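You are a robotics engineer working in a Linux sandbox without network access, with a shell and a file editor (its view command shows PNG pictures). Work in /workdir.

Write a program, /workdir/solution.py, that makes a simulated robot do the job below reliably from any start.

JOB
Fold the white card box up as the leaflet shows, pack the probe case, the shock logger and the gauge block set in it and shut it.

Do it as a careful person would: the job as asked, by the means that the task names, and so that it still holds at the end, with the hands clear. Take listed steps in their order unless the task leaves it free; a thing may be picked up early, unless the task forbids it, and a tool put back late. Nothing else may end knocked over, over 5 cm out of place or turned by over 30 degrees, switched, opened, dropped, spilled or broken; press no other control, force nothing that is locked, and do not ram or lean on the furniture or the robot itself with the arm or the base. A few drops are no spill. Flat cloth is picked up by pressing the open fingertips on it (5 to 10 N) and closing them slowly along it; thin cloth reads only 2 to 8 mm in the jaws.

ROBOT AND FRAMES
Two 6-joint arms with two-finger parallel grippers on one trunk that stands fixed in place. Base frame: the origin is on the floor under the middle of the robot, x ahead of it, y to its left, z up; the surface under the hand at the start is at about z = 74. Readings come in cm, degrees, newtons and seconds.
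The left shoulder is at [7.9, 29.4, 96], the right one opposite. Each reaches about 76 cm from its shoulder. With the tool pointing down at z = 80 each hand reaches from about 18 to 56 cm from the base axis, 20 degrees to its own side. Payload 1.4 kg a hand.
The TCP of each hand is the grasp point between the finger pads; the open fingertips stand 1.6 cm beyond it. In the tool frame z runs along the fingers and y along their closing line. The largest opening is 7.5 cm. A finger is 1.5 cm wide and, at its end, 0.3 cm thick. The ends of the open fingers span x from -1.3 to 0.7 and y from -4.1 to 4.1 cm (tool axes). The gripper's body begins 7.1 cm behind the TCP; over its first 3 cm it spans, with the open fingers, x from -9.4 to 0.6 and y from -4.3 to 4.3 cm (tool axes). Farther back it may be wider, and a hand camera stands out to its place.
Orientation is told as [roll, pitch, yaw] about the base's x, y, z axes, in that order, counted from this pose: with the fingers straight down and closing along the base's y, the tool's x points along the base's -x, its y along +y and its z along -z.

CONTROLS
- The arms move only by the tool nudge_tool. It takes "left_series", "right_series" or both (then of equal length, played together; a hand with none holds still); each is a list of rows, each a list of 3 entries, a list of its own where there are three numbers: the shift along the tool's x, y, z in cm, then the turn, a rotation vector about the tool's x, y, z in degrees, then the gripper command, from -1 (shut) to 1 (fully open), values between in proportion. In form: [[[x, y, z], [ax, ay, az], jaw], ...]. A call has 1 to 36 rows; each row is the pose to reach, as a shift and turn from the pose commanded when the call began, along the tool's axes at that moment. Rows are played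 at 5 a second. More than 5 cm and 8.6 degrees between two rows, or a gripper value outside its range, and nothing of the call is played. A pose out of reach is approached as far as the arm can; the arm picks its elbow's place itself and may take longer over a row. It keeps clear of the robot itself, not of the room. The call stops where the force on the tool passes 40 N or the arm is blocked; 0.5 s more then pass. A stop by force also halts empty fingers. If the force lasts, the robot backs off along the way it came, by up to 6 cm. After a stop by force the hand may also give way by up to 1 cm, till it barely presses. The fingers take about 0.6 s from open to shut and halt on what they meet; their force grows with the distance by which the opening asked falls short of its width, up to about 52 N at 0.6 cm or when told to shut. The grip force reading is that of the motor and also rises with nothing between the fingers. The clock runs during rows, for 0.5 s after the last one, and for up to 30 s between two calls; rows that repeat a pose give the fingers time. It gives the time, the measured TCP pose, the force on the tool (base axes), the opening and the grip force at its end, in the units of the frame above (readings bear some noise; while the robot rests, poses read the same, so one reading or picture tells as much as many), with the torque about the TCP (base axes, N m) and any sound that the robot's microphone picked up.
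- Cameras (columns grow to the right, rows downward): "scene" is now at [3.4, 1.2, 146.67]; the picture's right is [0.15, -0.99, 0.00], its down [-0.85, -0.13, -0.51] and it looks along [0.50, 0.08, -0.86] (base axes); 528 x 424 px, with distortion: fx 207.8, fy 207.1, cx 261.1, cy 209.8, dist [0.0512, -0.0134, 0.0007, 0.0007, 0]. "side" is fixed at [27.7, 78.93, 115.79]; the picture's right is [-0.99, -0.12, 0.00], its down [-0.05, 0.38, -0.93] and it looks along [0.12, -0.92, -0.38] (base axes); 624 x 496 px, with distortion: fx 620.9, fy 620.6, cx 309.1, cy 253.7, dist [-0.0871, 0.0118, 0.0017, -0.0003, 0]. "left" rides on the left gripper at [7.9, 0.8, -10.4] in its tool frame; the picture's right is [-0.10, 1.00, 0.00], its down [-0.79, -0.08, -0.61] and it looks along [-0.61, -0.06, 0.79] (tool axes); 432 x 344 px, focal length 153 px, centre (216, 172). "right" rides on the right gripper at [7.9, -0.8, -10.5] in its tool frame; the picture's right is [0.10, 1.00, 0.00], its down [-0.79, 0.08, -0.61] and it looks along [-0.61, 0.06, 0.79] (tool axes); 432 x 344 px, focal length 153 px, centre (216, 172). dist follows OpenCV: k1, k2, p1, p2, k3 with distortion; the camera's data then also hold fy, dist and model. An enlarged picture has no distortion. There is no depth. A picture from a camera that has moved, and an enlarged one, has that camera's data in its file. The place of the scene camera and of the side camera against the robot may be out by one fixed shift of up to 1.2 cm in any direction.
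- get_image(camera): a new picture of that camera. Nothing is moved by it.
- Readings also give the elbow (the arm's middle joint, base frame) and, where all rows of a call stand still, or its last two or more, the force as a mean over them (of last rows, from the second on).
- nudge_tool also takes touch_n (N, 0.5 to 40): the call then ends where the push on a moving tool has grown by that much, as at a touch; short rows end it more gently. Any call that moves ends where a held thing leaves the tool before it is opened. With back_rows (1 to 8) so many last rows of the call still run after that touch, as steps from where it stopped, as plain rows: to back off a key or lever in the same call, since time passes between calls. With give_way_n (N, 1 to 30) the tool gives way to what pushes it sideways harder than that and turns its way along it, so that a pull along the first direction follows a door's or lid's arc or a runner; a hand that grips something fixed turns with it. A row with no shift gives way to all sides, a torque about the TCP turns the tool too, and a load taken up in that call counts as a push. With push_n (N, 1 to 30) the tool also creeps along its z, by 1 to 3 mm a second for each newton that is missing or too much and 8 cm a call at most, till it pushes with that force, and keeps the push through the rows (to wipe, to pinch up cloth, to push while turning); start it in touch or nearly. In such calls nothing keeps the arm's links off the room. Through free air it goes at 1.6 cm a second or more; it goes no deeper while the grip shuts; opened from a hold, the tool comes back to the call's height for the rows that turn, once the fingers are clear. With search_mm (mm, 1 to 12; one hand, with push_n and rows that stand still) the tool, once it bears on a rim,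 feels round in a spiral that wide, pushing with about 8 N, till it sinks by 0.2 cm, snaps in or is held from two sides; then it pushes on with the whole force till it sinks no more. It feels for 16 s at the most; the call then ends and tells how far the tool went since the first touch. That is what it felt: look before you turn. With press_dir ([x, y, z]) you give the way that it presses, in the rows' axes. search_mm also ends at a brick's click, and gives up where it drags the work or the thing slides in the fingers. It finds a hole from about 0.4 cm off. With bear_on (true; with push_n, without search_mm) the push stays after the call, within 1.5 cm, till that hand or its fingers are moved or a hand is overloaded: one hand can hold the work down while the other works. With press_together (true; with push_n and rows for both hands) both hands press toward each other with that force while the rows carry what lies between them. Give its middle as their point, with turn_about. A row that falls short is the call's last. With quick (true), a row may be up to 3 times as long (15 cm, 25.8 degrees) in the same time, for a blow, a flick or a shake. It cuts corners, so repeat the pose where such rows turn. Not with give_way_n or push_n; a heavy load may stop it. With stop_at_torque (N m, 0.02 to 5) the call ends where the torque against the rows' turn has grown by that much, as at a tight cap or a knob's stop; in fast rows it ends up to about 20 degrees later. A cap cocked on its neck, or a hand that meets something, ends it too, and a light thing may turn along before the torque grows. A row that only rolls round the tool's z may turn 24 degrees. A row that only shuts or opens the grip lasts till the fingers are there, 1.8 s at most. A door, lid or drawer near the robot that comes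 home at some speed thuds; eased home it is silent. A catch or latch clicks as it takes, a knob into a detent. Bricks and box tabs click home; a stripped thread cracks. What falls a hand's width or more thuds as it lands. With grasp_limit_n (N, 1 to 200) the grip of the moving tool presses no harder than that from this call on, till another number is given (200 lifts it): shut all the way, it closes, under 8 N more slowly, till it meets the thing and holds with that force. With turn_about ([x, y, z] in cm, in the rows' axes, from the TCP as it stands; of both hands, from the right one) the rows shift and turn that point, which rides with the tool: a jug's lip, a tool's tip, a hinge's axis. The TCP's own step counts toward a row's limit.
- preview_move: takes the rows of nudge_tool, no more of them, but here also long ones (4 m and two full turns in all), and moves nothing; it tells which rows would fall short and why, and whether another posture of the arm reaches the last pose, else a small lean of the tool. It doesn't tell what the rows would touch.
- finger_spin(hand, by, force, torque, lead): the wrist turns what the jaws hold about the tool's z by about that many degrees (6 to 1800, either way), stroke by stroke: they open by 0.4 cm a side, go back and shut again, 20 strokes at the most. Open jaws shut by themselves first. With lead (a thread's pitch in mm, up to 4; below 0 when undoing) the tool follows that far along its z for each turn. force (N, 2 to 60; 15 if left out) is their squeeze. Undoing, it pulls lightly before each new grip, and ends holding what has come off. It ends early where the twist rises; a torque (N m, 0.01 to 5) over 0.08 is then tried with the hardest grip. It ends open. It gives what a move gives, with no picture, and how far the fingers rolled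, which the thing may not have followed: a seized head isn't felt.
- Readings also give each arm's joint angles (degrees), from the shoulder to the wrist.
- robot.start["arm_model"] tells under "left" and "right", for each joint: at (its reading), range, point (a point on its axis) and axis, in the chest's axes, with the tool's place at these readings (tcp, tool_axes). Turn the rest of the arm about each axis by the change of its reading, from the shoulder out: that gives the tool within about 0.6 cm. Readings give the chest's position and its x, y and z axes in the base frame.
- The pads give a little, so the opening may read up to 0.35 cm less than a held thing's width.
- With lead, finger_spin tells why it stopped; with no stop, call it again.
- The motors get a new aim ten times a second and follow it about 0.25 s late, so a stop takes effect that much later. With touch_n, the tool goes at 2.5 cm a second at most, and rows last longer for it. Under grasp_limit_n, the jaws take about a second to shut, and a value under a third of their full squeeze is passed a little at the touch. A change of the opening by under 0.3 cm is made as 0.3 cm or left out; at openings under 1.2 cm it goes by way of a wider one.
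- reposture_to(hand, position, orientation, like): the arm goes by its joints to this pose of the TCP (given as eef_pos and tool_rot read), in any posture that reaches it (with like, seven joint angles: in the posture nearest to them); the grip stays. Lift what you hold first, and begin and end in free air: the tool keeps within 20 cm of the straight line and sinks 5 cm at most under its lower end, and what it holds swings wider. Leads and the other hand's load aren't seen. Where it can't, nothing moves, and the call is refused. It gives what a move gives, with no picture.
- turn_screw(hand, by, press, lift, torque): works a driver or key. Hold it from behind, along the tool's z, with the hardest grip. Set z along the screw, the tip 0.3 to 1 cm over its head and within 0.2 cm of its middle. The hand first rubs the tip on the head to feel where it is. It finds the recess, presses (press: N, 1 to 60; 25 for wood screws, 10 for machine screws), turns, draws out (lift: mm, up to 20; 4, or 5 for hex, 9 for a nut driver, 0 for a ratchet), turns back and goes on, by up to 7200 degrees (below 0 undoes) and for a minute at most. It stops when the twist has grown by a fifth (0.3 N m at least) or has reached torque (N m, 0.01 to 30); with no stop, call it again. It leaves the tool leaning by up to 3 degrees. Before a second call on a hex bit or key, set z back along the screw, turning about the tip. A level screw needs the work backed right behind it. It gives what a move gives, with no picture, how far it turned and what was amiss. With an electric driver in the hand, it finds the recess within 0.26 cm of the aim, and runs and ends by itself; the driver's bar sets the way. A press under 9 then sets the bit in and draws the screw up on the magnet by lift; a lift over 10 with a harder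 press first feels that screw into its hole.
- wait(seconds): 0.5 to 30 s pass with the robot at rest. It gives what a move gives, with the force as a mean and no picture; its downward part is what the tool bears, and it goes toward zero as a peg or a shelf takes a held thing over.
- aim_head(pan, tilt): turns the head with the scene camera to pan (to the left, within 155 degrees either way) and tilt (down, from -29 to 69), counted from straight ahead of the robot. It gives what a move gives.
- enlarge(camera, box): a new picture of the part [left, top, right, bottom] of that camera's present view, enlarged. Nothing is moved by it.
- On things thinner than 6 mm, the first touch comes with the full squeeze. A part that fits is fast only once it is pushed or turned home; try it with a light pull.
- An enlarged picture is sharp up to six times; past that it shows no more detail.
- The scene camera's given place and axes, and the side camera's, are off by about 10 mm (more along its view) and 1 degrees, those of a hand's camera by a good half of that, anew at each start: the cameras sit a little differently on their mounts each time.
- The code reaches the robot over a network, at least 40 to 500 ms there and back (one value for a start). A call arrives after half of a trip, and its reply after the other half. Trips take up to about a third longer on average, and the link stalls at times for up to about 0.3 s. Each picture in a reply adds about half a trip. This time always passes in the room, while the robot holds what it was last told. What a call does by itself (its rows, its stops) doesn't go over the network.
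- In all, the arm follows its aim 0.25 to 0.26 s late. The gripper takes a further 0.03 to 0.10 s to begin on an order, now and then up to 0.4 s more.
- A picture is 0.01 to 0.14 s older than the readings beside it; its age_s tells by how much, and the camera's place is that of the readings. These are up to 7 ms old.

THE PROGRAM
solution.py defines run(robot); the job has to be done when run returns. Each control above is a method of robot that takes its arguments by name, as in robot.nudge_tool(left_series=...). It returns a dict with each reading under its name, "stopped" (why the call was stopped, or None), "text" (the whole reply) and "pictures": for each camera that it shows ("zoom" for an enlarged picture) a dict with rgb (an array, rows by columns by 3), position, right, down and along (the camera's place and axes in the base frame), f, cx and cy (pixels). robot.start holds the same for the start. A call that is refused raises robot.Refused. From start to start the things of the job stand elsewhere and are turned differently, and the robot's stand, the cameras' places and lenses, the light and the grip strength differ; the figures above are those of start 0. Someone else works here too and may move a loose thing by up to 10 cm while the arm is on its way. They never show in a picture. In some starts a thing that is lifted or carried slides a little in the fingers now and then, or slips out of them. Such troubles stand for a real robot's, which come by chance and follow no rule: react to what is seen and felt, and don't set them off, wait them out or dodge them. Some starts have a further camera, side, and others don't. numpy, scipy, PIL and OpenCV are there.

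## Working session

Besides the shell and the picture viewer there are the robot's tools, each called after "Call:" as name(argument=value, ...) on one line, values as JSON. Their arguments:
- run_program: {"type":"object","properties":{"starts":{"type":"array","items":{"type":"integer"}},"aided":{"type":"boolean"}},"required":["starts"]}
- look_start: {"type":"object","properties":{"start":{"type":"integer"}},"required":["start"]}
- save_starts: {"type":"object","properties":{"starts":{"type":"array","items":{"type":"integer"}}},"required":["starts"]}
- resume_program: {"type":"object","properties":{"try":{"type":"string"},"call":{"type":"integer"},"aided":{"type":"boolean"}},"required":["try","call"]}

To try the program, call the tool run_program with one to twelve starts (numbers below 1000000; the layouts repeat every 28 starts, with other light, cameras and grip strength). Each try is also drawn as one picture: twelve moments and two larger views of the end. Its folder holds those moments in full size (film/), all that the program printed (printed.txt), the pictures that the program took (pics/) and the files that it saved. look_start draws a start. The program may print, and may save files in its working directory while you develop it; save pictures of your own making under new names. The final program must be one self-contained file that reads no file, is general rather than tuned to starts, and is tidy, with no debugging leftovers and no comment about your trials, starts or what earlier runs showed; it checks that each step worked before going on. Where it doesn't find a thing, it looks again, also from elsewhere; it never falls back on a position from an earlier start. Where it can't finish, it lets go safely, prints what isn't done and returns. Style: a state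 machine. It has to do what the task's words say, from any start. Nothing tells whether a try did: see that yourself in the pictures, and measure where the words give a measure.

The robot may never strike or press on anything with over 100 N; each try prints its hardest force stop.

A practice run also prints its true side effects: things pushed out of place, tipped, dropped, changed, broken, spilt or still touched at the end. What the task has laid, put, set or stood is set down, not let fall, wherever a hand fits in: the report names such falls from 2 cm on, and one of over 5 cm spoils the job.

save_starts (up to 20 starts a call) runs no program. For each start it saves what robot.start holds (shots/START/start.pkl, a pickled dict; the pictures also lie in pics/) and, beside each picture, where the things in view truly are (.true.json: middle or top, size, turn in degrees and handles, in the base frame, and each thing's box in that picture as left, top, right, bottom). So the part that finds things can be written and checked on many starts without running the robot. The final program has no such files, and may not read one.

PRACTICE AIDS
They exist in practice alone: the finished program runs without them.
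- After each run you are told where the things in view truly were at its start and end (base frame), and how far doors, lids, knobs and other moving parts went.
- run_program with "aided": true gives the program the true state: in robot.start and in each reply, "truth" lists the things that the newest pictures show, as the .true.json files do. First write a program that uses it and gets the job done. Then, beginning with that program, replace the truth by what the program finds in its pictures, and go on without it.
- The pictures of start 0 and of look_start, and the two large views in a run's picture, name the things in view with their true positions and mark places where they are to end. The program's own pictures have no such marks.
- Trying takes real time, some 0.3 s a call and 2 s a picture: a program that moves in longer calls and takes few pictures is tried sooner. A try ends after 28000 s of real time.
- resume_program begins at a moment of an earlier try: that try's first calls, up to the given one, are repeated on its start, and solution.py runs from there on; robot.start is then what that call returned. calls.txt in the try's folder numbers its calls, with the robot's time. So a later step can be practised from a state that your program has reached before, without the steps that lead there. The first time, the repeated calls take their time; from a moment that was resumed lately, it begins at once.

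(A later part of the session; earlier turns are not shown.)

View /workdir/runs/086_start12/film.png

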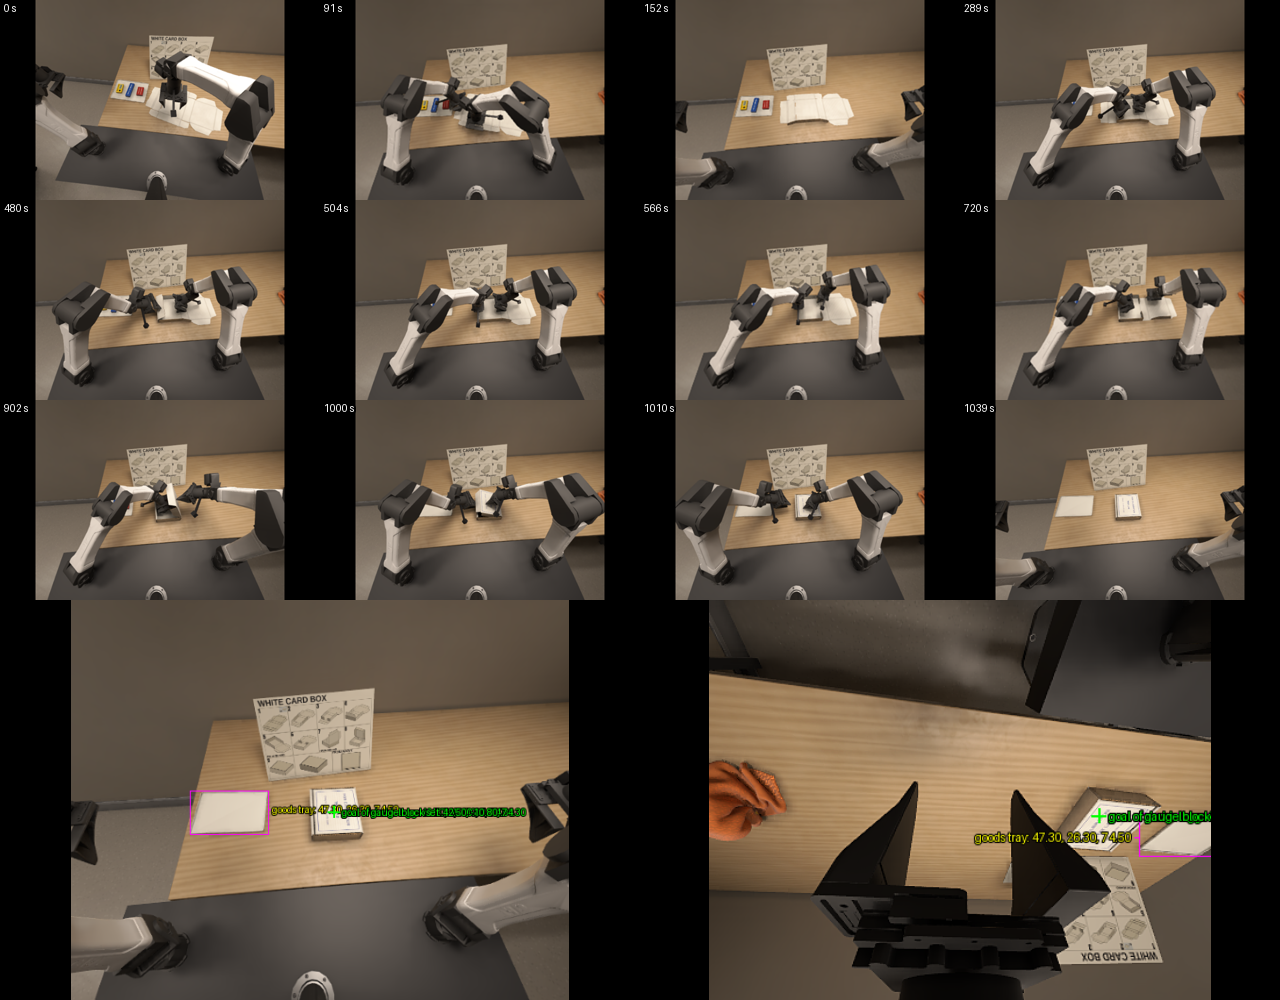

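```bash
cd /workdir; cp -r src src_086; cat > dev/tr.sh <<'E'
#!/bin/bash
# usage: tr.sh run_prefix : troubles, stops and final state of all starts of a run
for d in /workdir/runs/$1*; do echo "--- $(basename $d)"; grep "TROUBLE\|>>\|again\|tell\|Traceback\|Error\| end:\|^real\|look . m0.[0-5]" $d/log.txt | grep -v "held thing left\|heard: click, click$" | sed 's/; the commanded.*//; s/ l \[.*\] \( \)/ /; s/ r \[.*\] \( \)/ /; s/(the readings.*//; s/approached as far as the arm can//' | sed -E 's/ (s[+-]|fe[+-]|be[+-]|F|T|I)=[-0-9]+\??( |$)/ /g; s/ (s[+-]|fe[+-]|be[+-]|F|T|I)=[-0-9]+\??( |$)/ /g' | cut -c1-${2:-170}; done
E
chmod +x dev/tr.sh; dev/tr.sh 086
```

```text
--- 086_start0
   >> #39 right hand out of reach, : row 1 (row 1: joint 4 at its end (1 is at the shoulder); short by 1.4 cm and 2.0 degrees)
86 #40 TROUBLE the right hand was held up on its way: s+=64(28)
== again fold_sides
129 #58 look r m0.42 box 39.3 -13.8 y89 t0 (+0.3 -0.0 +1)| s+=64(29)
470 #188 tell [0.71 0.49 0.49]: fe+=93(98) fe-=91(98) 
   >> #311 stopped in row 9 (right hand): the arm was blocked (hand on something outside)
   >> #320 stopped in row 7 (right hand): the arm was blocked
997 #393 tell [0.76 0.78 0.73]: I=98(92) B=44 L=7? fl=70? w+=100 w-=95?
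1038 #413 TROUBLE the shock logger slipped from the grip: I=98(92) B=43? L=7? fl=70 w+=100 w-=94?
== again pack
1150 #467 tell [0.87 0.92 0.48 0.45]: I=98(92) B=88? L=94 fl=86 w+=99 w-=94
1150 #468 end: I=98(92) B=88? L=94 fl=86 w+=99 w-=94
real 1884 t 1166
--- 086_start12
466 #206 tell [0.6  0.43 0.43]: s+=87 fe+=88(96) fe-=92(99) 
   >> #322 stopped in row 9 (right hand): the arm was blocked (hand on something outside)
   >> #331 stopped in row 7 (right hand): the arm was blocked
   >> #368 stopped in row 3 (left hand): the force on the tool passed its limit at 40 N 
925 #406 tell [0.84 0.81 0.77]: I=97(93) B=43 L=7? fl=72? w+=92 w-=98?
1026 #465 tell [0.9  0.93 0.5  0.49]: I=97(93) B=88? L=93 fl=87 w+=92 w-=98
1026 #466 end: I=97(93) B=88? L=93 fl=87 w+=92 w-=98
real 1721 t 1039
--- 086_start16
   >> #29 stopped in row 9 (right hand): the arm was blocked (hand on something outside)
   >> #80 stopped in row 7 (right hand): the force on the tool passed its limit at 40 N 
   >> #96 stopped in row 7 (right hand): the force on the tool passed its limit at 40 N 
490 #200 tell [0.48 0.28 0.28]: I=2(6) s-=88 fe-=92(100) 
   >> #344 stopped in row 9 (right hand): the arm was blocked (hand on something outside)
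   >> #353 stopped in row 9 (right hand): the arm was blocked (hand on something outside)
1123 #449 tell [0.71 0.71 0.5 ]: T=83(86) I=96(90) B=44 L=7? fl=72? w+=94? w-=94?(97)
1150 #462 TROUBLE the goods lie out of reach: T=83(87) I=96(90) B=43 L=7? fl=72? w+=94? w-=94(98)
== again pack
1219 #499 look l m0.58 box 40.6 -10.7 y87 t0 (+0.0 +0.1 +0)| T=83(87) I=96(90) B=43? L=7 fl=72 w+=94 fe-=90(93) w-=94
1258 #515 tell [0.94 0.96 0.44 0.41]: T=83(87) I=96(90) B=88? L=94(90) fl=86 be+=90?(85) w+=94 fe-=90(93) w-=94
1258 #516 end: T=83(87) I=96(90) B=88? L=94(90) fl=86 be+=90?(85) w+=94 fe-=90(93) w-=94
real 2106 t 1273
--- 086_start8
49 #21 look l m0.15 box 48.1 -22.6 y80 t0 (-0.2 +0.6 +0)| 
49 #22 TROUBLE the box is not where it was: 
== again fold_sides
451 #179 look l m0.12 box 39.9 -21.5 y88 t0 (-0.9 +0.4 +2)| s+=88(93) fe+=86(109) be-=-36(-19)
451 #180 TROUBLE the box is not where it was: s+=88(93) fe+=86(109) be-=-36(-19)
== again fold_front_ears
488 #197 look l m0.12 box 39.7 -21.5 y88 t0 (-1.3 +0.7 +2)| fe+=86(109) s-=90(93) fe-=-31(-37) be-=-36(-19)
488 #198 TROUBLE the box is not where it was: fe+=86(109) s-=88(93) fe-=-27(-37) be-=-36(-19)
real 688 t 500
```

```bash
cd /workdir; ls; ls dev src; wc src/*; cat dev/build.sh; cat /tmp/e.py
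```

```text
__pycache__
dev
pics
runs
shots
solution.py
src
src_080
src_083
src_086
start0
dev:
base0.py
build.sh
ev.py
fl.py
l2.sh
last.sh
lg.sh
lib.py
lk.py
ll.sh
mont.py
off.py
old_break.py
ov.py
ov2.py
plan.py
resid.py
sub.py
sv.py
tr.sh
vis.py
vtest.py
x.py
x_old.py

src:
a_geom.py
b_blank.py
c_vision.py
c_world.py
d_rig.py
e_fold.py
f_lid.py
g_place.py
h_job.py
  164   604  4929 src/a_geom.py
  150   869  6789 src/b_blank.py
  333  2052 16960 src/c_vision.py
  148   934  8014 src/c_world.py
  294  1637 14452 src/d_rig.py
  316  2037 15312 src/e_fold.py
  154   964  7161 src/f_lid.py
  139   982  7154 src/g_place.py
  272   967  9943 src/h_job.py
 1970 11046 90714 total
#!/bin/bash
# usage: build.sh [run_dir_prefix tag]
cd /workdir
cat src/[a-x]_*.py dev/x.py /tmp/e.py > solution.py
if [ -n "$1" ]; then R=$(ls -d runs/$1* | head -1); echo "CK='$(cat $R/ck_$2.b64)'" >> solution.py; echo $R $(grep "== checkpoint $2 " $R/log.txt); else echo "CK=None" >> solution.py; fi
python3 -m py_compile solution.py
CHEAT=False; STOP=None; Job.TRIES=2; PICS=True
```

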